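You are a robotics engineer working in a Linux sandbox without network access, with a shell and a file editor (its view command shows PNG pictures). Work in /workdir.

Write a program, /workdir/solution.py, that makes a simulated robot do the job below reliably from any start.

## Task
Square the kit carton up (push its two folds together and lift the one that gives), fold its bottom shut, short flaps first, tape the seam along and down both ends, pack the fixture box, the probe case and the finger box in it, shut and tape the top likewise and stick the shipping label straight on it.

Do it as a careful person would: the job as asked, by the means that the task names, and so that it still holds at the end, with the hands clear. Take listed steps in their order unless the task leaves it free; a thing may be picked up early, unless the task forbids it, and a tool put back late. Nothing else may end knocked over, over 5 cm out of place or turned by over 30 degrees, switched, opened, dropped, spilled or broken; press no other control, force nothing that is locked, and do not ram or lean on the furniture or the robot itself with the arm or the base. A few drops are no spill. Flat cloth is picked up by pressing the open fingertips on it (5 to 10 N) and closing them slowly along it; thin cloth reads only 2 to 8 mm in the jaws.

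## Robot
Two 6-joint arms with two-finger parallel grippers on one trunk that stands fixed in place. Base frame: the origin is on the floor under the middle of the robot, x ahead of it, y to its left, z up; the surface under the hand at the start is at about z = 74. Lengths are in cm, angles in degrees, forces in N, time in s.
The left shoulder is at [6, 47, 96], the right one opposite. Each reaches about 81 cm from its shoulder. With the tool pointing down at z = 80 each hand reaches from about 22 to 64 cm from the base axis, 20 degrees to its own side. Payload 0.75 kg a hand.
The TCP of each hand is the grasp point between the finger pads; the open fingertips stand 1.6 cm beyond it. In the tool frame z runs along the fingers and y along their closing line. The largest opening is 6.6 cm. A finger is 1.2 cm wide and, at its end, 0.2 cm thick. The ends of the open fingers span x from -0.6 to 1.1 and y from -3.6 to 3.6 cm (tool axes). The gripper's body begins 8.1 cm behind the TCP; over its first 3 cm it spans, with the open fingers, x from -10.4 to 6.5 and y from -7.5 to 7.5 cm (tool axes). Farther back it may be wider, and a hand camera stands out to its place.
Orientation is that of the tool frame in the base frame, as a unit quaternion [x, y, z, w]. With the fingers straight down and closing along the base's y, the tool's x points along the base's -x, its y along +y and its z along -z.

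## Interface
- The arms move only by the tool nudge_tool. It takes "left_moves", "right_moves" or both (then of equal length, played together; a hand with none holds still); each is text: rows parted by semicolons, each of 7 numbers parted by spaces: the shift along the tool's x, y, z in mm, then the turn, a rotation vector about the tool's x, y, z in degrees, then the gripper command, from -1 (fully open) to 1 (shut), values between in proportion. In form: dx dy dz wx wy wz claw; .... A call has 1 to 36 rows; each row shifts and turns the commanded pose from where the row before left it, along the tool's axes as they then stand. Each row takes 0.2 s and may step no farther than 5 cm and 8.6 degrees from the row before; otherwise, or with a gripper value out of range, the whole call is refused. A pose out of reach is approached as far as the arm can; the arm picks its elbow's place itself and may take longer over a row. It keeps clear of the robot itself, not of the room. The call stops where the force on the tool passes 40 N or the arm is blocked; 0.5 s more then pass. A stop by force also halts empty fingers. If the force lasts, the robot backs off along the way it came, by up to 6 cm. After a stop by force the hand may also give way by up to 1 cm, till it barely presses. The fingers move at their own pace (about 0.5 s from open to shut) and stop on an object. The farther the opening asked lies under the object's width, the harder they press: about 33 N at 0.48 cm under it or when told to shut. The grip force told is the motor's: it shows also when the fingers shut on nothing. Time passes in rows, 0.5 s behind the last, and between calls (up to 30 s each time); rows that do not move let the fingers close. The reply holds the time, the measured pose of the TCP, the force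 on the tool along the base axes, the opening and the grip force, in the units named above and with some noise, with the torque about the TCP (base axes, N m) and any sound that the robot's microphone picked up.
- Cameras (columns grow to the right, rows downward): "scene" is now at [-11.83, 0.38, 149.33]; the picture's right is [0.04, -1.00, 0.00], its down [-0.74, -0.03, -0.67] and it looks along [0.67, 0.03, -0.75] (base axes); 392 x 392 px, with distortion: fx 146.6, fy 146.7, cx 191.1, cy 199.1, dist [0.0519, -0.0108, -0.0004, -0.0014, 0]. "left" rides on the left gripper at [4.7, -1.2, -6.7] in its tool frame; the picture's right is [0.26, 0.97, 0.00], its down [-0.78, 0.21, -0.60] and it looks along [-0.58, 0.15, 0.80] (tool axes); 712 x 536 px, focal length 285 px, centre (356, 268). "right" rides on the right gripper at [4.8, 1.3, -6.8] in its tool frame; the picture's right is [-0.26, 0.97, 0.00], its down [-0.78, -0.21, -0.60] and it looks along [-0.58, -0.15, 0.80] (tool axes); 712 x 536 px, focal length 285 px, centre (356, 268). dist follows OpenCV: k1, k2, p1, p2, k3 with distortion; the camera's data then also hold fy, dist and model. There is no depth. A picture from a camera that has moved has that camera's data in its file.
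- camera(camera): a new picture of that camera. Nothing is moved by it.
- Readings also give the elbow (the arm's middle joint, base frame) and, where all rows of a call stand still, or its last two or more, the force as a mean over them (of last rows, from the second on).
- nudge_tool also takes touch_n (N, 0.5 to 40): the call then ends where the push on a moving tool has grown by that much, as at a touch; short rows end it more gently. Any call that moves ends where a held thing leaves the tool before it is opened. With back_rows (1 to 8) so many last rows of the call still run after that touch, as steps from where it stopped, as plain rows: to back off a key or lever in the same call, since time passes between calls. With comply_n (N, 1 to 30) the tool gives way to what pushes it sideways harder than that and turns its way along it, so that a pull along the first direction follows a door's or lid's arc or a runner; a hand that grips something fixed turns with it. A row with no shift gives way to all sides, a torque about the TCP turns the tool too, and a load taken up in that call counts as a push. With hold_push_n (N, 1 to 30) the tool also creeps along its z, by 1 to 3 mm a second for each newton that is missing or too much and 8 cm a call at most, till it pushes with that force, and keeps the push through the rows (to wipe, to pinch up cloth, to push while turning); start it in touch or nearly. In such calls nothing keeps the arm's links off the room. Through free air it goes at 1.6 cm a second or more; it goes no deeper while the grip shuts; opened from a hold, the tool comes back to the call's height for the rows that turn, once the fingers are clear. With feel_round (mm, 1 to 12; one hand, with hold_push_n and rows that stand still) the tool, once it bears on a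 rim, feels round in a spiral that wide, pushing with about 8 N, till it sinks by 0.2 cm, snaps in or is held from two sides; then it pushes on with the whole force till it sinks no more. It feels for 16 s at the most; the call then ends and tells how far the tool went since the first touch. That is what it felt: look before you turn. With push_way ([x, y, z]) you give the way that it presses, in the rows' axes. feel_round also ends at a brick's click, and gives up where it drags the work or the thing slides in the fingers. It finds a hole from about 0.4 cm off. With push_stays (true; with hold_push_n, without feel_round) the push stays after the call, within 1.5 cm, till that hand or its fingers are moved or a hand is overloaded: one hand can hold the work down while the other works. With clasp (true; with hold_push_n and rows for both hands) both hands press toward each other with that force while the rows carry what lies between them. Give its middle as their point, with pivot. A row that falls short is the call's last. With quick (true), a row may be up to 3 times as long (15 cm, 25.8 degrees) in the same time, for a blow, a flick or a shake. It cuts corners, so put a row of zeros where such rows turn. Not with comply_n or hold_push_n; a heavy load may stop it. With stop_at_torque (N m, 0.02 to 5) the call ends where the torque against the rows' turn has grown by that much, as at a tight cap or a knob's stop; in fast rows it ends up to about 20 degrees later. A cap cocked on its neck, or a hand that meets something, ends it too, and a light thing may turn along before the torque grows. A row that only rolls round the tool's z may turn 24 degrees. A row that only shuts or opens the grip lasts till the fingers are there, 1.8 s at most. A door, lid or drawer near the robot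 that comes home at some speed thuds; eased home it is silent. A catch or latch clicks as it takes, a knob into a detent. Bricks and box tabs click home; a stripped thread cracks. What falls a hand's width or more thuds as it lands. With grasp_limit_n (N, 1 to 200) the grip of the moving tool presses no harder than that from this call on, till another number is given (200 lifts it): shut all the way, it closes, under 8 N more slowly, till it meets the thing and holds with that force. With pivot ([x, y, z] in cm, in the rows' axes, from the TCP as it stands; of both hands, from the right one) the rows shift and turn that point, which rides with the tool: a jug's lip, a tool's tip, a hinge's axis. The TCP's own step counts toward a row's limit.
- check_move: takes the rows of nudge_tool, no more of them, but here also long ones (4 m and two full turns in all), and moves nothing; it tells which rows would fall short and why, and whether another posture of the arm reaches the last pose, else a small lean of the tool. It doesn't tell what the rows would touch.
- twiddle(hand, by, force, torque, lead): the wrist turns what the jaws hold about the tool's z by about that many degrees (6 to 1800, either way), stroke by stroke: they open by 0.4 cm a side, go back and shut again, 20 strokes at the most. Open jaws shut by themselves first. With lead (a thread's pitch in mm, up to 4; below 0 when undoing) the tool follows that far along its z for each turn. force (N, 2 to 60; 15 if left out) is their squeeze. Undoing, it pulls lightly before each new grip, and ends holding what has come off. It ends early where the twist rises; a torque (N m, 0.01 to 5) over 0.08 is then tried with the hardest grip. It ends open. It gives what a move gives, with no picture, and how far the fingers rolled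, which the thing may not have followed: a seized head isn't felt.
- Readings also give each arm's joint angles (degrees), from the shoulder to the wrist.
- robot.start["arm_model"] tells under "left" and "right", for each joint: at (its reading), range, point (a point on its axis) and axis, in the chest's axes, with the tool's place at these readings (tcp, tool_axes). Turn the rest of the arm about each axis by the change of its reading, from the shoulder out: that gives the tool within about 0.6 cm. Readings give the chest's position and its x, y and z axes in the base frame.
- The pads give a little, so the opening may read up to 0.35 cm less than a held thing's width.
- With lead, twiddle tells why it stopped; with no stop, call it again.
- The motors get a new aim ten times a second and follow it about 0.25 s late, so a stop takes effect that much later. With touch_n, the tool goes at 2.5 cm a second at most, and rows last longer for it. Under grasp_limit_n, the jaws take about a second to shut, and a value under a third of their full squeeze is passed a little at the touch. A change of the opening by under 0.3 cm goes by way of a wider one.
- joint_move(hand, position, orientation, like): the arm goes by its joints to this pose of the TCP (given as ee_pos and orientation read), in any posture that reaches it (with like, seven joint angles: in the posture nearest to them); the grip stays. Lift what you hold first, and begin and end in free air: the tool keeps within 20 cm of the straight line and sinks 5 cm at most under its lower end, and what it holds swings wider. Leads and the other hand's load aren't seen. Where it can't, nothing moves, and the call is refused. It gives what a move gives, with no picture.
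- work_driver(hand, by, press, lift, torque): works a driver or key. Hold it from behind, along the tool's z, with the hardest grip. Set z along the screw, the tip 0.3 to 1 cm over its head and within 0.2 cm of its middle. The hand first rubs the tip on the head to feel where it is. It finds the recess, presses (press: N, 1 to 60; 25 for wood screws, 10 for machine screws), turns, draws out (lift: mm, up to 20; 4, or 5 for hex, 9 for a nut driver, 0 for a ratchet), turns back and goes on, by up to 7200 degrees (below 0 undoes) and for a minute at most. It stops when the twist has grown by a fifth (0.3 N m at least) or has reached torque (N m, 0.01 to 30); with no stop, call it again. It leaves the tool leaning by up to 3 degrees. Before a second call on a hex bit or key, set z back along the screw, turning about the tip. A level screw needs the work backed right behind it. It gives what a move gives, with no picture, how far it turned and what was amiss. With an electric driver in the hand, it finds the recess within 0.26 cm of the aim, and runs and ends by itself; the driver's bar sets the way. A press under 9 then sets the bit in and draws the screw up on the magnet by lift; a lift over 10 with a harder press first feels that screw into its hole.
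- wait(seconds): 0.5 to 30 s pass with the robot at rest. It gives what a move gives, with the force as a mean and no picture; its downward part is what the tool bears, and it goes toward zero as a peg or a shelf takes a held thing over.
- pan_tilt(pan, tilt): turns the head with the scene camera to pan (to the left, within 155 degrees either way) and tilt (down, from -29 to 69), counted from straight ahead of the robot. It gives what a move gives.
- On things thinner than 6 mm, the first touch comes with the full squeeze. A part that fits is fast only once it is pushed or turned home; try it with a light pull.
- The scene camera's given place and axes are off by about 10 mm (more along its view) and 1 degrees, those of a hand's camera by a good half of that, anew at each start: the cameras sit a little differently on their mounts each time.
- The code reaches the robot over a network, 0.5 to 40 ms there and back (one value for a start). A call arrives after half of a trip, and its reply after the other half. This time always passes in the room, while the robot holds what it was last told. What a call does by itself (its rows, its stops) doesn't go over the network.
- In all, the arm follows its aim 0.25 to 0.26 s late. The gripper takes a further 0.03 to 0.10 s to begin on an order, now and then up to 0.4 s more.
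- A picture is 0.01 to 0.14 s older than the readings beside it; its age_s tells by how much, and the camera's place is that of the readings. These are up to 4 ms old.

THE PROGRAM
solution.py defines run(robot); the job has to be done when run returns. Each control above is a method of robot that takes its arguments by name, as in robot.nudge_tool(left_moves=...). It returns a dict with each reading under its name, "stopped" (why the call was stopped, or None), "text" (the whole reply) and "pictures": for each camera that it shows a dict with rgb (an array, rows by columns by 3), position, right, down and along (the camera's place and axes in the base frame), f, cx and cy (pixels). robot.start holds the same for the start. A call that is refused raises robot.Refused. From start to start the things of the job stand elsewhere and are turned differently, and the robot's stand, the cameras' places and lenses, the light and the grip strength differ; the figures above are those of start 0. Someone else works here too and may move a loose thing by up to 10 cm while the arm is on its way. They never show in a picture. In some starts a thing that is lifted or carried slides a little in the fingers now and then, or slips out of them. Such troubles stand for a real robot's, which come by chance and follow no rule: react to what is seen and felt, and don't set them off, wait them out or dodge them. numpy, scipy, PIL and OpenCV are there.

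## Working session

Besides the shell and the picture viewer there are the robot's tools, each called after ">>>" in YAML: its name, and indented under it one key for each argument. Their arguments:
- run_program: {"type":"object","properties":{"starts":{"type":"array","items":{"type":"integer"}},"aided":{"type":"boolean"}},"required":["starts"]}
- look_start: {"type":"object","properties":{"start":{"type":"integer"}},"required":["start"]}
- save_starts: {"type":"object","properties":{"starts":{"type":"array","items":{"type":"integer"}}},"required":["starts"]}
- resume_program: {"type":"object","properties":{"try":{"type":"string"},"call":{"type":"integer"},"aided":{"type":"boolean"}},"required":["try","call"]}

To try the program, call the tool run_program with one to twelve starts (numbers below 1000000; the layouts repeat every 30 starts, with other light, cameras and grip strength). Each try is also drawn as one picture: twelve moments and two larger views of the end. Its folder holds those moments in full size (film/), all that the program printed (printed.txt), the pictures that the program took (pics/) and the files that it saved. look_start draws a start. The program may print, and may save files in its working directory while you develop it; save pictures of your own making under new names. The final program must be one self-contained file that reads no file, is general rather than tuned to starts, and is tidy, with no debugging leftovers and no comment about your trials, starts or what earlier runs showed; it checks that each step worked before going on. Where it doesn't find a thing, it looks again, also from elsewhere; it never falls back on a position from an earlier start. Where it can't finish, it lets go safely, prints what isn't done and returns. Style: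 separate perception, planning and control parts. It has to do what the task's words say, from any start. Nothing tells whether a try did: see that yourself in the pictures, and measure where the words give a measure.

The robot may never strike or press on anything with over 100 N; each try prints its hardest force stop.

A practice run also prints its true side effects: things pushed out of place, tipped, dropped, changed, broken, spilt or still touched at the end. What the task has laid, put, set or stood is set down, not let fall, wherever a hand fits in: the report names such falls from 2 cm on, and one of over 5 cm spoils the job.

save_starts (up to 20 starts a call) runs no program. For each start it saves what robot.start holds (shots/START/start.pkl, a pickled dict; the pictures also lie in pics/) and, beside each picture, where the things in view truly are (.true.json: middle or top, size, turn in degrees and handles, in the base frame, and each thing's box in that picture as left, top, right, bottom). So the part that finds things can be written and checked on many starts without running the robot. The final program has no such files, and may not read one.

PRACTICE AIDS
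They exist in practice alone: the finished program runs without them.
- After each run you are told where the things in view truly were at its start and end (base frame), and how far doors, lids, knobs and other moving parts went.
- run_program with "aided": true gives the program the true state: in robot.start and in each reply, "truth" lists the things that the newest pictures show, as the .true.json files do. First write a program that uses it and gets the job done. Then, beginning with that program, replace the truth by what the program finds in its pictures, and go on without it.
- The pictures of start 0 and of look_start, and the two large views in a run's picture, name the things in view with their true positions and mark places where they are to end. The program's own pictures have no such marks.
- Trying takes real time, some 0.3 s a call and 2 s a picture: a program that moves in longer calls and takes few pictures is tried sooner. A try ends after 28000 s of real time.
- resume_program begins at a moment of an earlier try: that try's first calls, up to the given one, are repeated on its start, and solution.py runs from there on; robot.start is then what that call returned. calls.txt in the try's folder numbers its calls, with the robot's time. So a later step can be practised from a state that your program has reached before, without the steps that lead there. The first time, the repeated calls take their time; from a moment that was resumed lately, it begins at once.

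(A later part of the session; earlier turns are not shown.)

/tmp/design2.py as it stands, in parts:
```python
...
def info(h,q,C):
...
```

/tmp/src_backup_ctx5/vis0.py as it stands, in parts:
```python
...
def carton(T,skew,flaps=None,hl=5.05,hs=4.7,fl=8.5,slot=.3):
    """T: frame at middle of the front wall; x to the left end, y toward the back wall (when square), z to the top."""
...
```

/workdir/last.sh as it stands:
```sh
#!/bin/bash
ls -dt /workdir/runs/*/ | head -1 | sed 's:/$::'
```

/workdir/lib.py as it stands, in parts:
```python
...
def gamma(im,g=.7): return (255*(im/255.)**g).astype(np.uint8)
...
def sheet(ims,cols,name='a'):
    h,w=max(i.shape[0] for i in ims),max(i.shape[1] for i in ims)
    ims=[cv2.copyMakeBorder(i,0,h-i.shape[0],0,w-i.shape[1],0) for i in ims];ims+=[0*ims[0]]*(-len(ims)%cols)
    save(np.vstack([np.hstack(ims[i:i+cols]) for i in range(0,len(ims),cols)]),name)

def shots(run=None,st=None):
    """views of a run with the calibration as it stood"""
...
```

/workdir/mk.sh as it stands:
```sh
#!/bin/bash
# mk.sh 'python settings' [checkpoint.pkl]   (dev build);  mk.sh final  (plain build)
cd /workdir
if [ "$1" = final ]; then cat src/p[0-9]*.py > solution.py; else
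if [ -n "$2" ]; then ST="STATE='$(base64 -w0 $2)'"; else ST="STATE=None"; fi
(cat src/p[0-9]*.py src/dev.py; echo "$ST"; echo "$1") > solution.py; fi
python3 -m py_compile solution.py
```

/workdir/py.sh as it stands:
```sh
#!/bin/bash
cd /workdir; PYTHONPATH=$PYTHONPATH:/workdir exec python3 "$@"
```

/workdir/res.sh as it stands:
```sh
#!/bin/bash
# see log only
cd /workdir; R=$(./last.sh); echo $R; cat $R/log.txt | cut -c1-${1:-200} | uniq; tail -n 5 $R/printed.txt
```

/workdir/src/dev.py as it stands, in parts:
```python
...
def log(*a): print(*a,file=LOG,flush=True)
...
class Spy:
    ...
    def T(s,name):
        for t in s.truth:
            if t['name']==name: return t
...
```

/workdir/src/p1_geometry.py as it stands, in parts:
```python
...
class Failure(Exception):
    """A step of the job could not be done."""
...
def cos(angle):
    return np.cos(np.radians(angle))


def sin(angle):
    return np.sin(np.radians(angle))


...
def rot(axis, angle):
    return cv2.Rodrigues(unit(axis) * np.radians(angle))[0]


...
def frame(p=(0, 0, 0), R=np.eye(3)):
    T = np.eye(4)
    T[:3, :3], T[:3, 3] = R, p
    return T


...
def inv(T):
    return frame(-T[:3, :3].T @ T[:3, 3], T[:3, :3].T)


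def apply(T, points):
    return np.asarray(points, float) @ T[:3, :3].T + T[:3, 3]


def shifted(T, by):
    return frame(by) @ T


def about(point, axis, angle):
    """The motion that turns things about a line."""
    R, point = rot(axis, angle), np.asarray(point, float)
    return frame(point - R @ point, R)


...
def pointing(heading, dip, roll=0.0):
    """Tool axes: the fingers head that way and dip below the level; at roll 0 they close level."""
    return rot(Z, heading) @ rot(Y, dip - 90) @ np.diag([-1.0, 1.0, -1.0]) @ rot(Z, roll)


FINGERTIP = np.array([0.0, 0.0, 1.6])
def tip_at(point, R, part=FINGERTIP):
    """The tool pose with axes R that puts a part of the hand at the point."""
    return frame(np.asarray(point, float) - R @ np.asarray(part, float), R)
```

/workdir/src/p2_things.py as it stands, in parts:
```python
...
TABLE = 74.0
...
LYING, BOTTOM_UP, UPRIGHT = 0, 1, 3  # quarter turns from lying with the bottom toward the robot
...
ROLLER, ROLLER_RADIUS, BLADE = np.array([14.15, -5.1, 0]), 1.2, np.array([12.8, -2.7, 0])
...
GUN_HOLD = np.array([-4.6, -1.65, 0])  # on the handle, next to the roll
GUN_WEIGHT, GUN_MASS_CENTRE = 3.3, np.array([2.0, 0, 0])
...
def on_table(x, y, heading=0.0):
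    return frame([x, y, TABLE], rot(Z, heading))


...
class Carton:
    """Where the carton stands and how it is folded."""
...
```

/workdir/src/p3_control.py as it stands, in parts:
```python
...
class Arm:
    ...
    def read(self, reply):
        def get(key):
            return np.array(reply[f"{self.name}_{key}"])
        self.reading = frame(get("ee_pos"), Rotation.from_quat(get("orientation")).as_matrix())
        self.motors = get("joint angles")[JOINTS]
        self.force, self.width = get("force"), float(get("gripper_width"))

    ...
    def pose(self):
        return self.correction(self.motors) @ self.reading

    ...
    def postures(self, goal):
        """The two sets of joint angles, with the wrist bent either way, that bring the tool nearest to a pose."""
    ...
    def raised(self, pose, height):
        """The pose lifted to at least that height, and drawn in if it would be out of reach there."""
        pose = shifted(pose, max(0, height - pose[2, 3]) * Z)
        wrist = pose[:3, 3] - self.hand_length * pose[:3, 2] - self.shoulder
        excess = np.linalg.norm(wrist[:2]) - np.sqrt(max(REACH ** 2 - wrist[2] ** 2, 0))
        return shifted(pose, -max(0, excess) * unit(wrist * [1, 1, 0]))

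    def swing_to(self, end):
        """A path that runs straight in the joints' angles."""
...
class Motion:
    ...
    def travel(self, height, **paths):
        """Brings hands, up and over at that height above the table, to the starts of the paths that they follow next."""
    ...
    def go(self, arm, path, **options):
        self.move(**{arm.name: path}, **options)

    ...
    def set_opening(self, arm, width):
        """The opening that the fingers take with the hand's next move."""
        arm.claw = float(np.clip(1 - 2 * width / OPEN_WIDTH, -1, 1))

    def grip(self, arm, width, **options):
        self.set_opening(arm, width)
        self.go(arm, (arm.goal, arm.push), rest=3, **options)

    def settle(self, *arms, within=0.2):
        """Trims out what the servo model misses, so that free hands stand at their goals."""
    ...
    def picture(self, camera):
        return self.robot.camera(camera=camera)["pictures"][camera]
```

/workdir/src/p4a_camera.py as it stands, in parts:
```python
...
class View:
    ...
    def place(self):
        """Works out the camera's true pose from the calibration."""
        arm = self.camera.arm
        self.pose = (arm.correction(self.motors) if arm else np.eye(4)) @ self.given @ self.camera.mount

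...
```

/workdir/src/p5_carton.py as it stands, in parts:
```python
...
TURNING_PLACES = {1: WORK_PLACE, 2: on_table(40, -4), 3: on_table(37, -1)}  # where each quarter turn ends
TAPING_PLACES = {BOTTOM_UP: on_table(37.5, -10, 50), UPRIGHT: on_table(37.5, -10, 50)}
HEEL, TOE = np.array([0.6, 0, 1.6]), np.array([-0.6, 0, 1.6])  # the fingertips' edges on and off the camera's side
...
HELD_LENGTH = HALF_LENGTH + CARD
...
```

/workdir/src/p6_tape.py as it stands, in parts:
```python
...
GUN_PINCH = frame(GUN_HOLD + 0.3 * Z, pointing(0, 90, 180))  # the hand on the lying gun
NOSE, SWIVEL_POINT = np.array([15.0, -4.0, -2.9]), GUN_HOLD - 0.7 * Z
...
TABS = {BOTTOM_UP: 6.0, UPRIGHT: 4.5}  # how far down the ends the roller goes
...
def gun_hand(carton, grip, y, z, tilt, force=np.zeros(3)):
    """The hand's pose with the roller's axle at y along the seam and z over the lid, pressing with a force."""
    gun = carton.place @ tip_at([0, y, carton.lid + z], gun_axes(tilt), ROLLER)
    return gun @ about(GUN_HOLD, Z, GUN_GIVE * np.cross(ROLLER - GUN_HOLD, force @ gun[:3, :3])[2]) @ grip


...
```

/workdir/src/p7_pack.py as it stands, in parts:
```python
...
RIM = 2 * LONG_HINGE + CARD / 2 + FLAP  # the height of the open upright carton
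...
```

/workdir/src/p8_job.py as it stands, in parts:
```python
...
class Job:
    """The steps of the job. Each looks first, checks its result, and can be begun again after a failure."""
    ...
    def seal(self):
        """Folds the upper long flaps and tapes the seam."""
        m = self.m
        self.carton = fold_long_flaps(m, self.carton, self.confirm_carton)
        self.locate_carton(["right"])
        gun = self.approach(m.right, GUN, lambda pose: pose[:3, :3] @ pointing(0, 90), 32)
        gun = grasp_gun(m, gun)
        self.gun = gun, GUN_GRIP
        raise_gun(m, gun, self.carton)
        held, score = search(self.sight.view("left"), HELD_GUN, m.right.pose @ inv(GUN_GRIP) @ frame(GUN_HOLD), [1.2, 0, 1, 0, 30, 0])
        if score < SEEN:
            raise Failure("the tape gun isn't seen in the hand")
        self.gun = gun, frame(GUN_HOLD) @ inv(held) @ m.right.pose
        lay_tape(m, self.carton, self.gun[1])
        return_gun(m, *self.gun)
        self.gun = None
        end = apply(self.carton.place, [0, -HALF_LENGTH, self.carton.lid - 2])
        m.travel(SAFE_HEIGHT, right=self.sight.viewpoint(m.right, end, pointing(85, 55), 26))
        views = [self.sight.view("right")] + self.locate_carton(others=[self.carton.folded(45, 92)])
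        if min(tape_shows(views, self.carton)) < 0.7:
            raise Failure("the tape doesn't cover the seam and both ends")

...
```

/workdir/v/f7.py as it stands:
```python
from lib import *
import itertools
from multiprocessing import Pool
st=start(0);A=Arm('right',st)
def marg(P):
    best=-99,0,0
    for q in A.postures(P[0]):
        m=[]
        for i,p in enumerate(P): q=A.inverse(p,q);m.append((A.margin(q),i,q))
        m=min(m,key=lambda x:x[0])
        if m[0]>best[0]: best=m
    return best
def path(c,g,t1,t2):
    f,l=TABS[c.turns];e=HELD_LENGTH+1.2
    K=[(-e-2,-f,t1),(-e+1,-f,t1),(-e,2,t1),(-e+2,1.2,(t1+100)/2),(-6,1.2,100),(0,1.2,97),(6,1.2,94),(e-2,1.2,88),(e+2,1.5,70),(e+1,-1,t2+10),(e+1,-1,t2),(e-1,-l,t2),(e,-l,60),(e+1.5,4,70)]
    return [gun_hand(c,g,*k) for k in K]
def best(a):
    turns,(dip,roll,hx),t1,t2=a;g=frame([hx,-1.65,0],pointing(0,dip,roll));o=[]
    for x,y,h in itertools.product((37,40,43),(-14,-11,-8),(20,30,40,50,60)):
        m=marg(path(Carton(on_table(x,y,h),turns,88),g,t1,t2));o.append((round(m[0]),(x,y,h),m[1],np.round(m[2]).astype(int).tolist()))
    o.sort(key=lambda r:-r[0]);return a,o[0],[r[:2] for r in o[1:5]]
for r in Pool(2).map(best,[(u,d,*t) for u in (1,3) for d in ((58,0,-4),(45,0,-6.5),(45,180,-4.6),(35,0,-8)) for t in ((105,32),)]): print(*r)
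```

View /workdir/v/a.png

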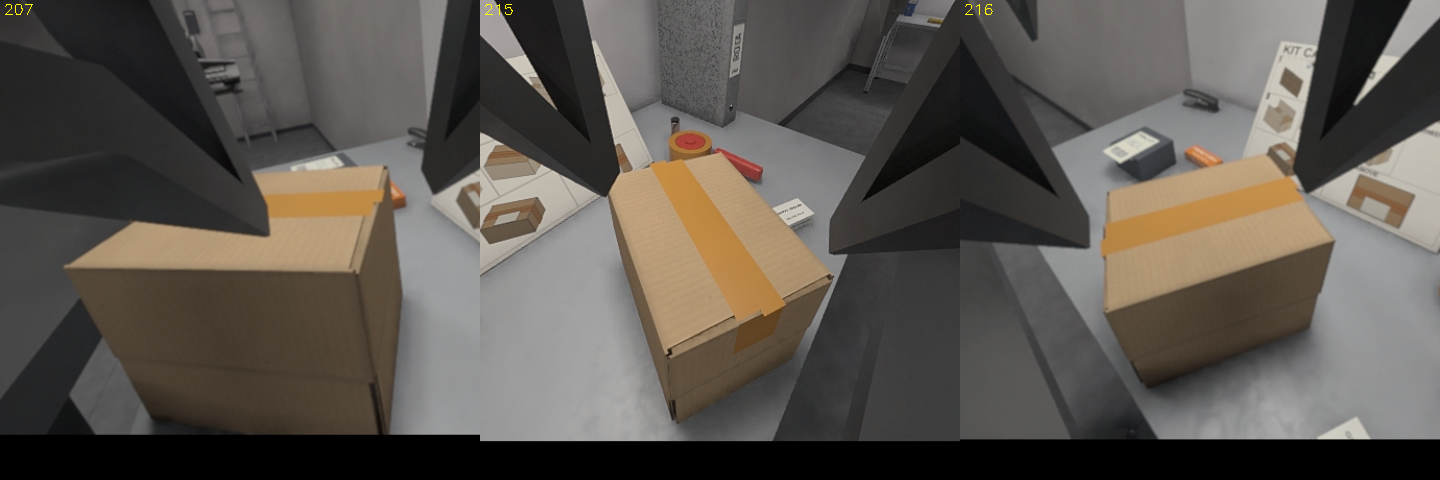

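```bash
cd /workdir && for r in 041 042 048 049 050 053 054; do echo "== $r"; grep -n -B4 -A3 -m3 "heard: rip" runs/${r}_start0/log.txt | cut -c1-210 | head -14; done; echo == 063; grep -A14 "CK t" runs/063_start1/log.txt | cut -c1-150;  echo == 062; grep -A14 "CK t" runs/062_start1/log.txt | cut -c1-150
```

```text
== 041
26-   in hand: pivot 1.0 shift [-0.41 -0.04 -0.15] yaw -62.0
27-CHECKPOINT t 86
28-#87 ready r p[ 48.3 -24.2 106.4] e[ 0. -0. 0.1] 0d F[ 1 -2 -1] w2.2 | bb=90.3 fb=90.3 lb=92.4 lw=87.7 rb=92.4 c[34.1, -10.4, 87.6] y-70 t90 t[49.1, -26.0, 102.5] y-78 t89
29-#88 f0 r p[ 47.5 -22.2 106.4] e[-0. 0.1 0.1] 0d F[-4 -8 -4] w2.2 | bb=90.3 fb=90.3 lb=92.4 lw=87.7 rb=92.4 c[34.1, -10.4, 87.6] y-70 t90 t[48.3, -24.1, 102.5] y-75 t89
30:   #89 ! heard: rip
31-#89 f1 r p[ 47.6 -22.1 107.8] e[-0. 0.2 1. ] 1d F[ 1 -4 -9] w2.2 | bb=90.3 fb=90.3 lb=92.4 lw=87.7 rb=92.4 c[34.1, -10.4, 87.6] y-70 t90 t[48.4, -24.0, 103.8] y-60 t91
32-#90 f2 r p[ 47.3 -21.7 112.5] e[-0.3 0.6 1.2] 2d F[ 0 0 -8] w2.2 | bb=90.3 bt=-1.0 fb=90.3 lb=92.4 lw=87.7 rb=92.4 c[34.1, -10.4, 87.6] y-70 t90 t[48.2, -23.5, 108.5] y-51 t91
33-#91 f3 r p[ 47.6 -22.3 112.6] e[-0.3 0.9 0.7] 2d F[ 0 2 -7] w2.2 | bb=90.3 bt=-1.0 fb=90.3 lb=92.4 lw=87.7 rb=92.4 c[34.1, -10.4, 87.6] y-70 t90 t[48.4, -23.9, 108.5] y-43 t90
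34-#92 f4 r p[ 47.8 -22.8 112.6] e[-0.3 1.2 0.4] 2d F[ 4 3 -8] w2.2 | bb=90.3 bt=-1.1 fb=90.3 lb=92.4 lw=87.7 rb=92.4 c[34.1, -10.4, 87.6] y-70 t90 t[48.5, -24.1, 108.4] y114 t90
35:   #93 ! heard: rip
36-#93 f5 r p[ 47.9 -23.6 111.8] e[-0.4 0.9 -0.1] 2d F[2 3 3] w2.2 | bb=90.3 bt=-1.1 fb=90.3 lb=92.4 lw=87.7 rb=92.4 c[34.1, -10.4, 87.6] y-70 t90 t[48.4, -24.6, 107.4] y118 t89
37:   #94 ! heard: rip
38-#94 f6 r p[ 47.8 -23.2 111.1] e[-0.3 0.5 -0.3] 2d F[ 2 -1 8] w2.2 | bb=90.4 bt=-1.2 fb=90.3 ft=0.6 lb=92.4 lw=87.7 rb=92.4 c[34.1, -10.5, 87.6] y-70 t90 t[48.1, -23.9, 106.7] y116 t89
39-   #95 ! heard: rip, rip, rip
== 042
1-#99 L off l p[38.6 0.6 96.7] e[-0.2 0.1 -0.4] 1d F[ 0 0 -4] w6.6 r p[ 43.8 -12. 111.1] e[-0.5 1. -0.3] 2d F[-1 -1 5] w2.2 | bb=90.3 bt=-1.8 fb=90.3 ft=1.2 lb=92.4 lw=87.7 rb=92.4 c[34.0, -10.5, 87.6] y-70 t90
2-#101 L on l p[45.7 5.2 94.4] e[ 0.1 0.5 -0.1] 1d F[ 4 -2 23] w0.0 r p[ 43.8 -12. 111.1] e[-0.4 1. -0.3] 2d F[0 0 4] w2.2 | bb=90.3 bt=-1.6 fb=90.3 lb=92.4 lw=87.7 rb=92.4 c[34.0, -10.5, 87.6] y-70 t90 t[44.0,
3-   AUDIT #103 arms 3.8 apart
4:   #103 ! heard: rip, rip
5-#103 r0 r p[ 40.5 -2.6 111.6] e[ 0. 0.2 -0.3] 1d F[-2 -7 2] w2.2 | bb=90.3 bt=-0.8 fb=90.3 lb=92.4 lw=87.7 rb=92.4 c[34.2, -10.4, 87.6] y-70 t90 t[40.8, -3.8, 107.4] y115 t89
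6-   AUDIT #104 arms 3.8 apart
7-#104 r1 r p[ 38.6 1.4 110.5] e[-0.7 0.9 -1.8] 3d F[-2 -6 -5] w2.2 | bb=90.3 bt=-0.8 fb=90.3 lb=92.4 lw=87.7 rb=92.4 c[34.2, -10.4, 87.6] y-70 t90 t[38.9, -0.2, 106.4] y166 t88
--
11-#106 r3 r p[ 36.4 10. 110.7] e[ 0.7 -0.4 -0.3] 1d F[-2 -8 -3] w2.2 | bb=90.3 bt=-0.8 fb=90.3 lb=92.4 lw=87.7 rb=92.4 c[34.2, -10.4, 87.6] y-70 t90 t[37.4, 6.8, 108.1] y-71 t90
12-   AUDIT #107 arms 2.0 apart
13-#107 r4 r p[ 35.1 14.1 108.7] e[ 0.9 -0.6 0.5] 1d F[ -2 -11 -3] w2.2 | bb=90.3 bt=-0.8 fb=90.3 lb=92.4 lw=87.7 rb=92.4 c[34.2, -10.4, 87.6] y-70 t90 t[36.2, 10.3, 107.0] y-70 t91
14-   AUDIT #108 arms 1.0 apart
15:   #108 ! heard: rip
16-#108 r5 r p[ 34.6 14.3 103.3] e[ 0.4 -0.3 0.1] 1d F[ 0 6 -2] w2.2 | bb=90.3 bt=-0.8 fb=90.3 lb=92.4 lw=87.7 rb=92.4 c[34.2, -10.4, 87.6] y-70 t90 t[35.8, 10.6, 101.6] y-70 t90
== 048
1-   AUDIT #103 arms 3.7 apart
2:   #103 ! heard: rip
3-   AUDIT #104 arms 3.4 apart
4-   AUDIT #105 arms 2.7 apart
5-#105 E3 stuck roller [ 0.5  0.3 -1. ] tau 38 F [ 2.  6. -2.] w 2.22 35.7, 11.8, 104.5] y-71 t91
6-   AUDIT #106 arms 2.7 apart
7:   #106 ! heard: rip
8-#106 off roller [ 0.9  1.4 -2. ] tau 42 F [ 9. 16. -5.] w 2.22 35.8, 12.1, 104.1] y-70 t90
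9-   AUDIT #107 arms 3.4 apart
10-#107 (1.8, 58, 0.5) roller [ 0.4  1.9 -2.1] tau 58 F [ 6. 13. -5.] w 2.22 36.5, 8.8, 105.4] y-69 t90
== 049
1-   AUDIT #103 arms 3.7 apart
2:   #103 ! heard: rip
3-   AUDIT #104 arms 3.4 apart
4-   AUDIT #105 arms 2.1 apart
5:   #105 ! heard: rip
6-#105 stuck roller [ 0.5  0.3 -1. ] tau 34 F [ -7. -10.  -3.] w 2.23 35.4, 12.6, 103.9] y-71 t91
7-   AUDIT #106 arms 2.1 apart
8:   #106 ! heard: rip
9-#106 laid roller [ 0.6  0.  -3.9] tau 36 F [ 3. 10. -2.] w 2.25 35.7, 12.0, 101.1] y-71 t91
10-   AUDIT #107 arms 3.1 apart
11-#107 42 roller [ 1.  -0.4 -4.7] tau 41 F [ 7. 18. -8.] w 2.24 36.6, 10.7, 101.0] y-72 t91
== 050
1-#88 wall r p[ 47.3 -21.8 105. ] e[-0.3 0.6 0.2] 1d F[ -2 -10 -3] w2.2 | bb=90.3 fb=90.3 lb=92.4 lw=87.7 rb=92.4 c[34.1, -10.4, 87.6] y-70 t90 t[48.1, -23.8, 101.1] y-74 t89
2:   #89 ! heard: rip
3-#89 above r p[ 48.4 -24.6 113.1] e[0. 0. 0.3] 0d F[-1 2 -9] w2.2 | bb=90.3 fb=90.3 lb=92.4 lw=87.7 rb=92.4 c[34.1, -10.4, 87.6] y-70 t90 t[49.1, -26.0, 108.7] y112 t90
4-#90 over r p[ 47.9 -23.2 112.6] e[-0.1 0.2 0.1] 0d F[-4 -5 -4] w2.2 | bb=90.3 fb=90.3 lb=92.4 lw=87.7 rb=92.4 c[34.1, -10.4, 87.6] y-70 t90 t[48.4, -24.4, 108.2] y115 t90
5:   #91 ! heard: rip, rip, rip, rip
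6-#91 half l p[39. 1.3 94.5] e[ 0.2 0.8 -0.1] 1d F[-1 4 26] w6.6 r p[ 44.1 -12.2 111.7] e[ 0.2 -0. -0. ] 0d F[-2 -6 4] w2.2 | bb=90.4 fb=90.3 ft=0.7 lb=92.4 lw=87.7 rb=92.4 c[34.1, -10.5, 87.6] y-70 t90 t[44.5,
7-   AUDIT #95 arms 3.9 apart
8:   #95 ! heard: rip, rip, rip, rip, rip
9-   AUDIT #96 arms 3.9 apart
10-#96 beyond r p[ 36.4 8.6 113. ] e[-0. 0.2 0.6] 1d F[ -3 -11 -5] w2.2 | bb=90.3 fb=90.3 ft=1.2 lb=92.4 lw=87.7 rb=92.4 c[34.0, -10.5, 87.7] y-70 t90 t[37.3, 5.9, 109.7] y-68 t90
11-   AUDIT #97 arms 2.1 apart
== 053
21-CHECKPOINT r 239
22-[42.2  -8.15] 16.808691626206866
23-   in hand: pivot 3.1 shift [-0.01 -0.01 -0.23] yaw -44.0
24-CHECKPOINT t 255
25:   #258 ! heard: rip
26-#258 wall r p[ 46.3 -22.3 97. ] e[-0.1 0.7 0.2] 1d F[-2 -9 -2] w2.2 | bb=90.0 bt=90.3 fb=90.0 ft=90.3 lt=91.7 lw=87.7 rb=89.8 rt=91.4 c[50.4, -5.3, 79.2] y-73 t90 t[47.2, -24.3, 92.7] y-73 t90
27:   #259 ! heard: rip, snap, rip
28-#259 above r p[ 47.3 -25.2 104.9] e[0.2 0.1 0.2] 0d F[ 0 1 -9] w2.1 | bb=90.0 bt=90.3 fb=90.0 ft=90.3 lt=91.7 lw=87.7 rb=89.8 rt=91.4 c[50.4, -5.3, 79.2] y-73 t90 t[48.0, -26.6, 100.2] y103 t90
29-#260 over r p[ 46.9 -23.9 104.5] e[ 0.1 0.2 -0.1] 1d F[-4 -5 -2] w2.1 | bb=90.0 bt=90.3 fb=90.0 ft=90.3 lt=91.7 lw=87.7 rb=89.8 rt=91.4 c[50.4, -5.3, 79.2] y-73 t90 t[47.4, -25.0, 99.6] y112 t90
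30:   #261 ! heard: rip, rip, rip, rip
31-#261 half l p[39.1 1.2 86. ] e[ 0.1 0.7 -0.2] 0d F[-1 4 25] w6.6 r p[ 43.7 -12.8 103.7] e[ 0.3 -0.1 -0. ] 0d F[-1 -5 6] w2.1 | bb=90.1 bt=90.3 fb=90.0 ft=90.3 lt=91.7 lw=87.7 rb=89.8 rt=91.4 c[50.4, -5.3, 79
32-   #265 ! heard: rip, rip, rip, rip
33-#266 beyond r p[ 36.8 8.7 104.6] e[-0.1 0.3 0.2] 1d F[ -2 -10 -4] w2.1 | bb=90.0 bt=90.3 fb=90.0 ft=90.3 lt=91.7 lw=87.7 rb=89.8 rt=91.4 c[50.4, -5.3, 79.2] y-73 t90 t[37.7, 5.8, 100.8] y-73 t90
== 054
11-CHECKPOINT r 239
12-[ 40.8  -11.05] 16.808691626206866
13-   in hand: pivot 2.2 shift [-0.03  0.01 -0.16] yaw -47.0
14-CHECKPOINT t 256
15:   #258 ! heard: rip
16-#258 wall r p[ 44.9 -25. 97.2] e[-0.2 0.8 0.3] 1d F[-2 -9 -2] w2.2 | bb=90.0 bt=90.3 ft=90.3 lb=89.8 lt=91.6 lw=87.7 rt=91.8 c[49.0, -8.2, 79.2] y-73 t90 t[45.7, -27.1, 92.9] y-65 t91
17-259 [  0.25 -12.67  -5.82]
18-260 [  0.24 -12.64  -5.45]
19-   #261 ! heard: snap, rip
20-261 [  0.2  -12.57  -4.99]
21-262 [  0.21 -12.45  -4.55]
22-263 [  0.26 -12.4   -4.13]
23:   #264 ! heard: rip
24-264 [  0.19 -12.4   -3.71]
== 063
  CK t call 159 grip 21.0
     #161 F[-0.8 -0.4 -0.9] w2.18 nom[ -0.  -15.5  -6.2] t85 true[  0.1 -16.1  -6.1] t84 sw-0
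     #162 F[ 7.3  5.9 -5.5] w2.24 nom[ -0.2 -11.9  -6. ] t86 true[  0.3 -13.7  -6.1] t82 sw-1
     #163 F[ 2.7  1.1 -0.9] w2.18 nom[  0.2 -13.8   2.1] t92 true[  0.5 -14.4   2. ] t91 sw-1
     #164 F[ 1.6  1.1 -0.6] w2.18 nom[ -0.1 -11.2   1.9] t95 true[  0.4 -11.8   1.7] t94 sw-0
   #165 ! heard: rip, rip, rip, rip
     #165 F[ 0.1  0.9 -5.2] w2.20 nom[0.1 1.1 1.1] t97 true[0.2 1.1 1.1] t98 sw0
   #169 ! heard: rip, rip, rip, rip, rip
     #170 F[-1.9 -1.5  0.7] w2.23 nom[-0.1 14.9  1.9] t71 true[ 0.1 15.2  1.9] t73 sw-1
   AUDIT #171 arms 2.3 apart
     #171 F[ 1.5 -3.1 -0. ] w2.36 nom[ 0.4 12.1 -1.1] t33 true[ 0.4 13.5 -2.9] t41 sw1
   AUDIT #172 arms 2.3 apart
     #172 F[-0.3 -2.8 -0. ] w2.42 nom[ 0.7 11.5 -4.8] t34 true[ 0.8 13.5 -7.1] t45 sw2
     #173 F[-0.6 -2.6  0.1] w2.43 nom[ 1.  11.3 -4.2] t40 true[ 1.  13.7 -6.4] t50 sw2
     #174 F[-1.2 -3.2 -1.1] w2.43 nom[ 1.1 11.3 -3.9] t44 true[ 1.1 13.8 -5.9] t54 sw1
== 062
```

```bash
cd /workdir && cat > v/x1.py <<'E'
VERBOSE={"gun"};STOP=5;TRIES=1
def exp(job):
    m=job.m;carton=job.carton;grip=job.gun[1];right=m.right;end=HELD_LENGTH
    def at(y, z, slope, tilt, press, pull=1.0, gap=0.0):
        normal, ahead = np.array([0, sin(slope), cos(slope)]), np.array([0, cos(slope), -sin(slope)])
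        _, y, z = [0, y, z] + (ROLLER_RADIUS + gap) * normal
        force = carton.place[:3, :3] @ (pull * ahead - press * normal)
        return gun_hand(carton, grip, y, z, tilt, force), force
    m.go(right, at(-end, -4, -90, 105, 0, 0, 2), step=1.5);m.settle(right);m.picture('right')
    for f in (0,1,2,3,4,5,6,7.5):
        m.go(right, at(-end, -4, -90, 105, f, 0), step=0.3, rest=3);t=m.robot.T('red tape gun');log('   f',f,t['yaw'],t['tilt'],t['centre'],t['handles'])
        if f in (2,4,6,7.5): m.picture('right')
    m.picture('left');m.picture('scene')
    raise Done
Job.seal=exp
E
./mk.sh "$(cat v/x1.py)" runs/065_start1/ck_t.pkl
```

```text
(no output)
```

>>> resume_program:
  try: "065_start1"
  call: 173
  aided: true

```text
start 1: the program ran to its end; ended at 326 s after 17 calls; force stops 0; side effects: pk carton back bottom is still touched; pk carton front bottom is still touched; pk gun is still touched; picture: runs/066_start1/film.png
truly, at the start (base frame, cm): kit carton middle [43.0, 3.5, 74.2], turned -90.0 degrees; fixture box middle [30.1, 26.3, 76.2], turned 98.0 degrees; kit carton inside top [38.5, 3.5, 82.8], turned -90.0 degrees; probe case middle [63.9, 19.1, 75.4], turned -93.0 degrees; finger box middle [35.7, -32.4, 75.7], turned -115.0 degrees; shipping label middle [50.7, 30.0, 81.5], turned -88.0 degrees; kit carton back bottom flap middle [33.6, -13.5, 75.2], turned to 0.0 degrees (shut 90.0, open 0.0); kit carton back wall middle [43.0, -13.5, 75.2], turned to 178.0 degrees (shut 90.0, open 0.0); label feeder middle [53.3, 30.1, 77.7], turned -88.0 degrees; kit carton left wall middle [43.0, 7.0, 74.9], turned to 2.0 degrees (shut 90.0, open 0.0); kit carton left bottom flap middle [34.0, 7.0, 74.9], turned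 to 0.0 degrees (shut 90.0, open 0.0); kit carton front bottom flap middle [33.6, 3.5, 74.2], turned to 0.0 degrees (shut 90.0, open 0.0); kit carton left top flap middle [52.0, 7.0, 74.9], turned to 0.0 degrees (shut 90.0, open 0.0); kit carton back top flap middle [52.4, -13.5, 75.2], turned to 0.0 degrees (shut 90.0, open 0.0); kit carton front top flap middle [52.4, 3.5, 74.2], turned to 0.0 degrees (shut 90.0, open 0.0)
truly, at the end (base frame, cm): kit carton middle [32.4, -15.5, 87.7], turned -37.0 degrees; fixture box middle [30.1, 26.3, 76.2], turned 98.0 degrees; kit carton inside top [37.6, -8.6, 92.1], turned -37.0 degrees; probe case middle [63.9, 19.1, 75.4], turned -93.0 degrees; finger box middle [35.7, -32.4, 75.7], turned -115.0 degrees; shipping label middle [50.7, 30.0, 81.5], turned -88.0 degrees; kit carton left bottom flap middle [31.5, -4.1, 92.2], turned to 92.0 degrees (shut 90.0, open 0.0); kit carton left wall middle [28.2, -1.4, 87.6], turned to 87.7 degrees (shut 90.0, open 0.0); red tape gun middle [55.7, -22.1, 101.3], turned 154.0 degrees; kit carton front bottom flap middle [35.0, -12.0, 92.7], turned to 90.3 degrees (shut 90.0, open 0.0); kit carton back bottom flap middle [40.8, -5.5, 92.7], turned to 90.3 degrees (shut 90.0, open 0.0); kit carton back wall middle [43.4, -2.0, 87.7], turned to 92.3 degrees (shut 90.0, open 0.0); kit carton left top flap middle [28.2, -1.5, 78.6], turned to 0.0 degrees (shut 90.0, open 0.0); kit carton right bottom flap middle [44.3, -13.4, 92.2], turned to 91.8 degrees (shut 90.0, open 0.0); kit carton front top flap middle [32.4, -15.6, 78.3], turned to -0.9 degrees (shut 90.0, open 0.0); kit carton right wall middle [47.6, -16.1, 87.7], turned to 87.7 degrees (shut 90.0, open 0.0)
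truly, parts that move: kit carton back bottom flap turns from 90 (shut) to 0 (open) degrees: 0 at the start, -1.4 to 90.3 on the way, 90.3 at the end; kit carton back wall turns from 90 (shut) to 0 (open) degrees: 178 at the start, 92.3 to 178 on the way, 92.3 at the end; kit carton left wall turns from 90 (shut) to 0 (open) degrees: 2 at the start, 2 to 87.7 on the way, 87.7 at the end; kit carton left bottom flap turns from 90 (shut) to 0 (open) degrees: 0 at the start, 0 to 92.1 on the way, 92 at the end; kit carton front bottom flap turns from 90 (shut) to 0 (open) degrees: 0 at the start, -1.4 to 90.4 on the way, 90.3 at the end; kit carton left top flap turns from 90 (shut) to 0 (open) degrees: 0 at the start, 0 to 0 on the way, 0 at the end; kit carton back top flap turns from 90 (shut) to 0 (open) degrees: 0 at the start, 0 to 6.3 on the way, 3.2 at the end; kit carton front top flap turns from 90 (shut) to 0 (open) degrees: 0 at the start, -3.7 to 0.6 on the way, -0.9 at the end
```

```bash
cd /workdir && ./res.sh 150; cat > v/s1.py <<'E'
from lib import *
V=shots();print([(v.n,v.info['cam']) for v in V])
ims=[cv2.resize(gamma(v.rgb)[::-1,::-1],None,fx=.7,fy=.7) for v in V[:6]]
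sheet(ims,3)
E
./py.sh v/s1.py
```

```text
/workdir/runs/066_start1
STEP 4 shut and tape the bottom call 173 t=0
     #174 F[ 1.3 -0.1 -1.4] w2.16 nom[ -0.2 -15.6  -3.7] t105 true[  0.3 -15.8  -3.8] t104 sw-1
     #175 F[-0.8 -0.1  1.4] w2.16 nom[  0.1 -15.4  -4. ] t105 true[  0.4 -15.8  -4. ] t104 sw-0
     #177 F[-1.  -0.6  3.7] w2.16 nom[  0.1 -13.4  -4.6] t105 true[  0.5 -13.7  -4.6] t104 sw0
   f 0 144.0 90 [55.9, -21.8, 100.6] [[56.5, -22.2, 110.1]]
     #178 F[-0.6  1.3  0.6] w2.16 nom[  0.  -13.2  -4. ] t107 true[  0.3 -13.7  -4.1] t105 sw0
   f 1 142.0 90 [55.9, -22.1, 101.0] [[56.6, -22.6, 110.4]]
     #179 F[ 1.1  2.  -1.6] w2.16 nom[ -0.  -12.9  -3.6] t108 true[  0.4 -13.6  -3.9] t106 sw-0
   f 2 142.0 90 [55.9, -22.1, 101.2] [[56.6, -22.7, 110.7]]
     #181 F[ 1.4  3.3 -1.5] w2.19 nom[ -0.1 -12.5  -3.3] t109 true[  0.3 -13.6  -3.8] t106 sw-0
   f 3 142.0 90 [55.8, -22.1, 101.3] [[56.5, -22.7, 110.8]]
     #182 F[ 2.2  3.4 -2.9] w2.25 nom[ -0.1 -11.8  -2.9] t111 true[  0.3 -13.6  -3.9] t105 sw-0
   f 4 143.0 90 [55.7, -22.0, 101.3] [[56.3, -22.5, 110.8]]
   #184 ! heard: rip
     #184 F[ 1.7  4.9 -1.9] w2.31 nom[ -0.2 -11.6  -2.9] t112 true[  0.1 -13.6  -3.9] t105 sw0
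   f 5 143.0 90 [55.7, -22.1, 101.2] [[56.4, -22.6, 110.7]]
     #185 F[ 2.4  6.2 -1.1] w2.32 nom[ -0.3 -11.5  -2.7] t113 true[  0.1 -13.5  -3.8] t106 sw0
   f 6 144.0 90 [55.8, -22.2, 101.2] [[56.6, -22.8, 110.7]]
     #187 F[ 1.8  7.3 -3.4] w2.52 nom[ -0.1 -10.5  -2. ] t115 true[ -0.1 -13.6  -3.8] t105 sw1
   f 7.5 154.0 90 [55.7, -22.1, 101.3] [[56.5, -22.5, 110.7]]
calls 190 t 325.7 cpu 1
[(176, 'right'), (180, 'right'), (183, 'right'), (186, 'right'), (188, 'right'), (189, 'left'), (190, 'scene')]
```

View /workdir/v/a.png

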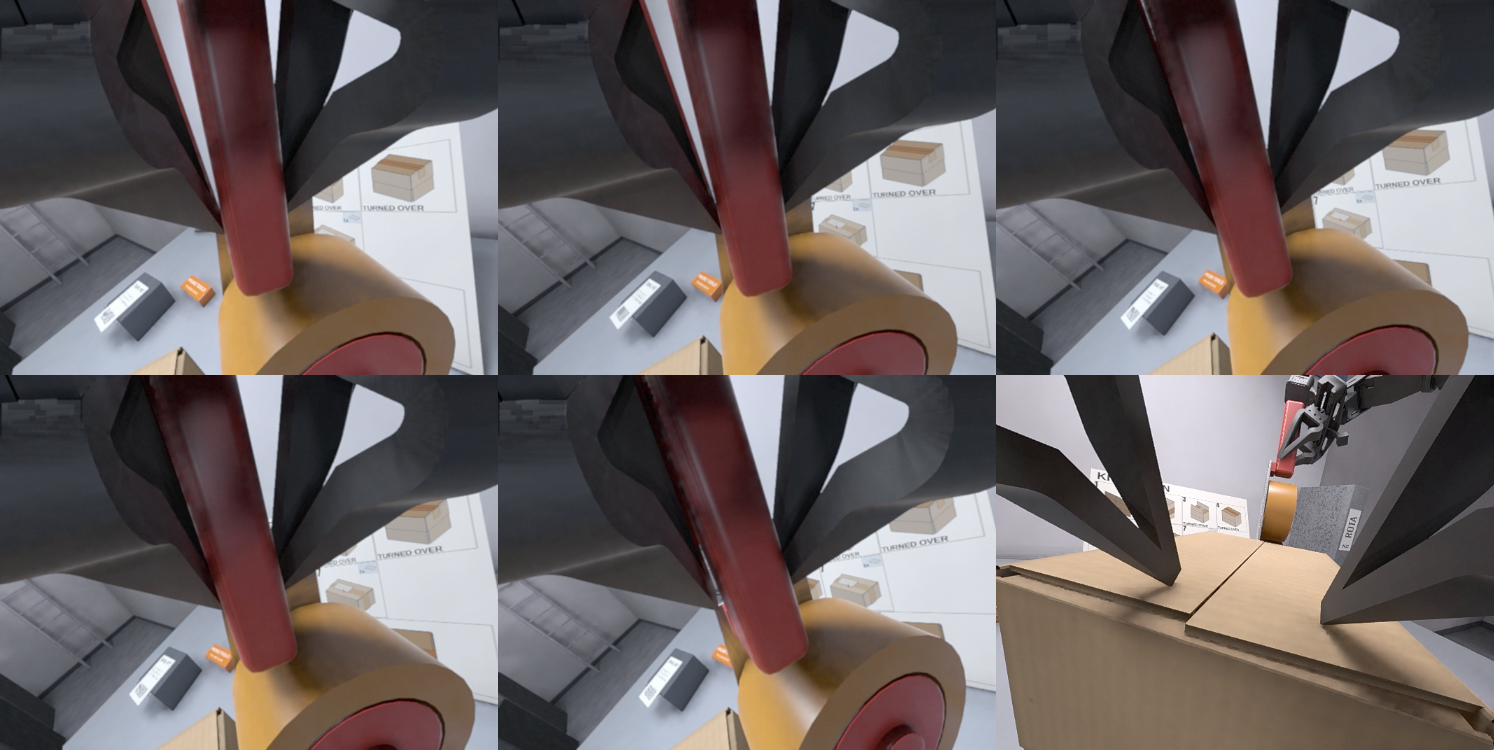

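```bash
cd /workdir
cat > v/f8.py <<'E'
exec(open('v/f7.py').read().split('def path')[0])
def path(c,g,t1,t2):
    f=TABS[c.turns];e=HELD_LENGTH+1.2;F=c.place[:3,1]*5.5
    K=[(-e-2,-f,t1),(-e,-f,t1,F),(-e,-1,t1,F),(-e,2,t1-8),(-e+2,1.2,95),(-6,1.2,90),(0,1.2,90),(6,1.2,88),(e-2,1.2,83),(e+2,1.5,70),(e+1,-1,t2+8),(e,-1,t2,-F),(e,-f,t2,-F),(e,-f,60),(e+1.5,4,70)]
    return [gun_hand(c,g,*k) for k in K]
for sw in (45,56):
  for tt in ((105,36),(120,30),(130,25)):
    for turns in (1,3):
        g=about(SWIVEL_POINT, Y, -sw) @ GUN_PINCH
        print(sw,tt,turns,' | '.join('%s '%((x,y),)+' '.join('%3d/%-2d'%marg(path(Carton(on_table(x,y,h),turns,88),g,*tt))[:2] for h in (48,53,58)) for x,y in ((38.5,-9),(38.5,-11),(36,-10),(41,-11))))
E
export OMP_NUM_THREADS=1; ./py.sh v/f8.py
```

```text
45 (105, 36) 1 (38.5, -9)  26/12  34/12  39/2  | (38.5, -11)  31/12  38/12  41/2  | (36, -10)  28/12  35/12  41/12 | (41, -11)  32/12  38/12  28/2 
45 (105, 36) 3 (38.5, -9)  22/12  28/12  32/7  | (38.5, -11)  26/12  31/7   32/7  | (36, -10)  23/12  29/12  31/7  | (41, -11)  26/12  32/7   32/8 
45 (120, 30) 1 (38.5, -9)  21/12  29/12  19/2  | (38.5, -11)  26/12  33/12  21/2  | (36, -10)  23/12  30/12  32/0  | (41, -11)  27/12  24/2   -3/2 
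45 (120, 30) 3 (38.5, -9)  16/12  23/12  23/0  | (38.5, -11)  20/12  27/12  24/0  | (36, -10)  17/12  24/12  29/0  | (41, -11)  21/12  25/0   15/0 
45 (130, 25) 1 (38.5, -9)  16/12  23/0   -3/0  | (38.5, -11)  22/12  23/0   -3/2  | (36, -10)  18/12  26/12  21/0  | (41, -11)  22/12   6/2   -3/0 
45 (130, 25) 3 (38.5, -9)  11/12  18/12   9/0  | (38.5, -11)  16/12  20/0   10/0  | (36, -10)  12/12  19/12  18/0  | (41, -11)  16/12  12/0   -3/0 
56 (105, 36) 1 (38.5, -9)  -3/11  26/12  11/2  | (38.5, -11)  22/12  31/11  16/2  | (36, -10)   9/11  27/11  31/2  | (41, -11)  23/12  16/2   -3/2 
56 (105, 36) 3 (38.5, -9)  13/12  22/12  29/12 | (38.5, -11)  19/12  26/12  32/12 | (36, -10)  15/12  23/12  30/12 | (41, -11)  19/12  27/12  27/2 
56 (120, 30) 1 (38.5, -9)  -3/10   5/2   -3/0  | (38.5, -11)  16/11   9/2   -3/0  | (36, -10)  -3/11  22/12  -3/2  | (41, -11)  14/2   -3/0   -3/0 
56 (120, 30) 3 (38.5, -9)   4/12  16/12   7/2  | (38.5, -11)  12/12  20/12  12/2  | (36, -10)   7/12  17/12  23/0  | (41, -11)  13/12  15/0   -3/0 
56 (130, 25) 1 (38.5, -9)  -3/10  -3/0   -3/0  | (38.5, -11)   9/11  -3/0   -3/0  | (36, -10)  -3/10  17/12  -3/0  | (41, -11)  -3/0   -3/0   -3/0 
56 (130, 25) 3 (38.5, -9)  -7/12   8/0   -3/0  | (38.5, -11)   6/12   9/0   -3/0  | (36, -10)  -1/12  12/12   5/0  | (41, -11)   7/12  -3/0   -3/0 
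```

```bash
cd /workdir && cat > src/p6_tape.py <<'E'
# ======================================================================================
# Planning: taping
# ======================================================================================

GUN_PINCH = frame(GUN_HOLD + 0.3 * Z, pointing(0, 90, 180))  # the hand on the lying gun
NOSE, SWIVEL_POINT = np.array([15.0, -4.0, -2.9]), GUN_HOLD - 0.7 * Z
GUN_GRIP = about(SWIVEL_POINT, Y, -54) @ GUN_PINCH  # with the handle's end against the palm
GUN_GIVE = 0.075  # degrees by which the gun yields in the jaws for each N cm
TAB = 4.4  # how far down the ends the roller goes


def swivel_path(gun):
    """Hand poses that raise the gun's handle while its nose rests on the table.

    Pinched lightly, the handle swivels in along the fingers, where it can't pry them open.
    """
    return [gun @ about(NOSE, Y, 0.7 * angle) @ about(SWIVEL_POINT, Y, -angle) @ GUN_PINCH
            for angle in range(0, 61, 10)]


def hoisted(arm, gun, carton):
    """The hand's pose with the gun hanging over its place, higher than the carton."""
    return arm.raised(swivel_path(gun)[-1] @ frame(R=rot(Y, 8)), TABLE + carton.lid + 20)


def gun_axes(tilt):
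    """The gun nose down over the seam; at a tilt under 90 its handle leans ahead."""
    return rot(X, tilt - 90) @ np.array([-Z, -Y, -X]).T


def gun_hand(carton, grip, y, z, tilt, force=np.zeros(3)):
    """The hand's pose with the roller's axle at y along the seam and z over the lid, pressing with a force."""
    gun = carton.place @ tip_at([0, y, carton.lid + z], gun_axes(tilt), ROLLER)
    return gun @ about(GUN_HOLD, Z, GUN_GIVE * np.cross(ROLLER - GUN_HOLD, force @ gun[:3, :3])[2]) @ grip


def grasp_gun(m, gun):
    """Pinches the handle, which turns the gun as far as the wrist's range asks for. Gives the gun's new pose."""
    def margin(pose):
        return min(3, *(arm.margin(arm.postures(hand)[0]) for hand in swivel_path(pose)))
    arm = m.right
    turns = sorted(range(-20, 10), key=lambda turn: max(-turn, 3 * turn))  # rather away from the leaflet
    gun = max((gun @ about(GUN_HOLD, Z, turn) for turn in turns), key=margin)
    m.set_opening(arm, 5)
    m.travel(RIM, right=[shifted(gun @ GUN_PINCH, 4 * Z), *swivel_path(gun)])
    m.go(arm, gun @ GUN_PINCH, step=0.7)
    m.settle(arm)
    m.grip(arm, 0)
    if not 1.5 < arm.width < 2.8:
        raise Failure("the tape gun's handle isn't in the jaws")
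    return gun


def raise_gun(m, gun, carton):
    """Lifts the gripped gun and holds it nose down before the carton's right end."""
    arm = m.right
    m.grip(arm, 0, grasp_limit_n=8)
    m.go(arm, swivel_path(gun)[1:], step=1.2)
    m.grip(arm, 0, grasp_limit_n=200)
    arm.load = np.r_[GUN_WEIGHT, apply(inv(GUN_GRIP), GUN_MASS_CENTRE)]
    arm.contact = apply(inv(GUN_GRIP), ROLLER)
    m.go(arm, hoisted(arm, gun, carton), step=2, turn=4)
    m.go(arm, arm.swing_to(arm.postures(gun_hand(carton, GUN_GRIP, -16, 4, 100))[0]), step=2, turn=5)
    m.settle(arm)


def return_gun(m, gun, carton):
    arm = m.right
    path = swivel_path(gun)
    m.go(arm, arm.swing_to(arm.postures(hoisted(arm, gun, carton))[0]), step=2, turn=5)
    m.go(arm, [shifted(path[-1], 3 * Z), path[-1]], step=1.5, turn=3)
    arm.load, arm.contact = np.zeros(4), FINGERTIP
    m.grip(arm, 0, grasp_limit_n=8)
    m.go(arm, path[-2::-1], step=1)
    m.grip(arm, 5, grasp_limit_n=200)
    m.go(arm, shifted(arm.goal, 8 * Z), step=1.5)


def lay_tape(m, carton, grip):
    """Rolls the tape up the right end, along the seam and down the left end, and tips the blade in to cut it.

    On the ends the roller presses only a little harder than the tape needs to take, or the gun would twist in the jaws.
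    """
    def at(y, z, slope, tilt, press, pull=1.0, gap=0.0):
        normal, ahead = np.array([0, sin(slope), cos(slope)]), np.array([0, cos(slope), -sin(slope)])
        _, y, z = [0, y, z] + (ROLLER_RADIUS + gap) * normal
        force = carton.place[:3, :3] @ (pull * ahead - press * normal)
        return gun_hand(carton, grip, y, z, tilt, force), force

    def until_heard(sound, values, waypoint):
        m.heard.clear()
        for value in values:
            m.go(right, waypoint(value), step=0.4, turn=3, rest=2)
            if sound in m.heard:
                return value
        return None
    left, right, end = m.left, m.right, HELD_LENGTH
    m.go(right, at(-end, -TAB, -90, 113, 0, 0, 1.5), step=1.5)
    m.settle(right)
    press = (until_heard("rip", np.arange(3, 8, 0.5), lambda press: at(-end, -TAB, -90, 113, press, 0)) or 5) + 0.5
    m.go(right, at(-end, -1, -90, 113, press, 0.5), step=0.3, turn=3, rest=1)
    m.go(right, [at(-end, -0.6, -90, 112, 1), at(-end, 0, -90, 108, 0, gap=0.6),
                 at(-end, ROLLER_RADIUS + 0.6, -90, 100, 0, gap=0.2), at(0.8 - end, 0, 0, 95, 0, gap=0.6)], step=0.5, turn=3)
    m.go(right, [at(1 - end, 0, 0, 92, 7), at(0, 0, 0, 90, 8)], step=0.5, turn=3)
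    aside = carton.place @ tip_at([6.5, 3, carton.lid], pointing(-137, 40), HEEL)  # out of the gun's way
    m.go(left, shifted(left.goal, 2.5 * Z), step=1)
    m.set_opening(left, 0)
    m.go(left, [shifted(aside, 2.5 * Z + 6 * carton.place[:3, 1]), shifted(aside, 2.5 * Z)], step=1.5)
    m.go(left, (aside, -16 * Z), step=0.6, rest=1)
    m.go(right, [at(end - 3, 0, 0, 85, 8), at(end - 1.5, 0, 0, 83, 6), at(end, 0, 0, 80, 1), at(end + 2, 0, 0, 70, 0)],
         step=0.5, turn=3)
    m.go(right, [at(end, -0.8, 90, 42, 0, gap=0.8), at(end, -1.2, 90, 36, 5.7)], step=0.5, turn=3, rest=3)
    m.go(right, at(end, -TAB, 90, 37, 5.7), step=0.4, turn=3)
    tilt = until_heard("snap", range(44, 69, 4), lambda tilt: at(
        end, -TAB, 90, tilt, 5.7, 0, max(0, (gun_axes(tilt) @ (ROLLER - BLADE))[1] - ROLLER_RADIUS)))
    m.go(right, [at(end, 0.5 - TAB, 90, tilt or 68, 0, 0, 1.2), at(end, 4, 90, 70, 0, 0, 1.5)], step=1)
    m.go(right, gun_hand(carton, grip, -12, 5, 90), step=2)
    m.go(left, shifted(left.goal, 4 * Z), step=1)


E
python3 - <<'E'
s=open('src/p8_job.py').read()
s=s.replace("return_gun(m, *self.gun)","return_gun(m, self.gun[0], self.carton)")
s=s.replace("pointing(85, 55), 26))","pointing(115, 58), 24))")
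open('src/p8_job.py','w').write(s)
s=open('src/p5_carton.py').read()
s=s.replace("{BOTTOM_UP: on_table(37.5, -10, 50), UPRIGHT: on_table(37.5, -10, 50)}","{BOTTOM_UP: on_table(37, -11, 50), UPRIGHT: on_table(37, -11, 50)}")
open('src/p5_carton.py','w').write(s)
E
export OMP_NUM_THREADS=1; ./py.sh dry.py 'range(30)' 3 11 | cut -c1-200 | grep -v "^[5-9] "
```

```text
4 fold_long_flaps/travel l carton | 0:1.3 1:1.3 2:1.3 3:1.3 4:1.3 5:1.3 (30) part [ 6. -1. -7.] at [ 34.   3. 101.]
4 grasp_gun r finger box | 12:0.4 (1) part [-1. -3.  2.] at [ 43. -45.  76.]
4 raise_gun r finger box | 12:1.5 (1) part [-2. -1. -1.] at [ 42. -47.  78.]
4 raise_gun r leaflet | 20:-2.9 9:-2.1 26:-1.5 2:-1.3 4:-1.2 23:-0.9 (12) part [14.  1. 15.] at [ 70. -27.  87.]
4 raise_gun r margin | 23:1.5 (1) [  15   27   41   -4   85 -172]
4 return_gun r finger box | 12:0.4 (1) part [-1. -3.  2.] at [ 43. -45.  76.]
4 return_gun r leaflet | 20:-2.9 9:-2.1 26:-1.8 2:-1.2 4:-1.1 23:-0.9 (13) part [14.  1. 15.] at [ 70. -27.  85.]
11 fold_long_flaps/travel l carton | 0:1.3 1:1.3 2:1.3 3:1.3 4:1.3 5:1.3 (30) part [ 6. -2. -7.] at [35.  4. 92.]
11 raise_gun r leaflet | 9:-3.0 20:-3.0 27:-3.0 7:-2.8 6:-2.0 10:-1.6 (14) part [10.  4. 18.] at [ 72. -25.  93.]
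11 return_gun r leaflet | 9:-2.9 20:-2.9 7:-2.8 27:-2.8 6:-1.9 26:-1.8 (14) part [10.  1. 18.] at [ 72. -28.  93.]
```

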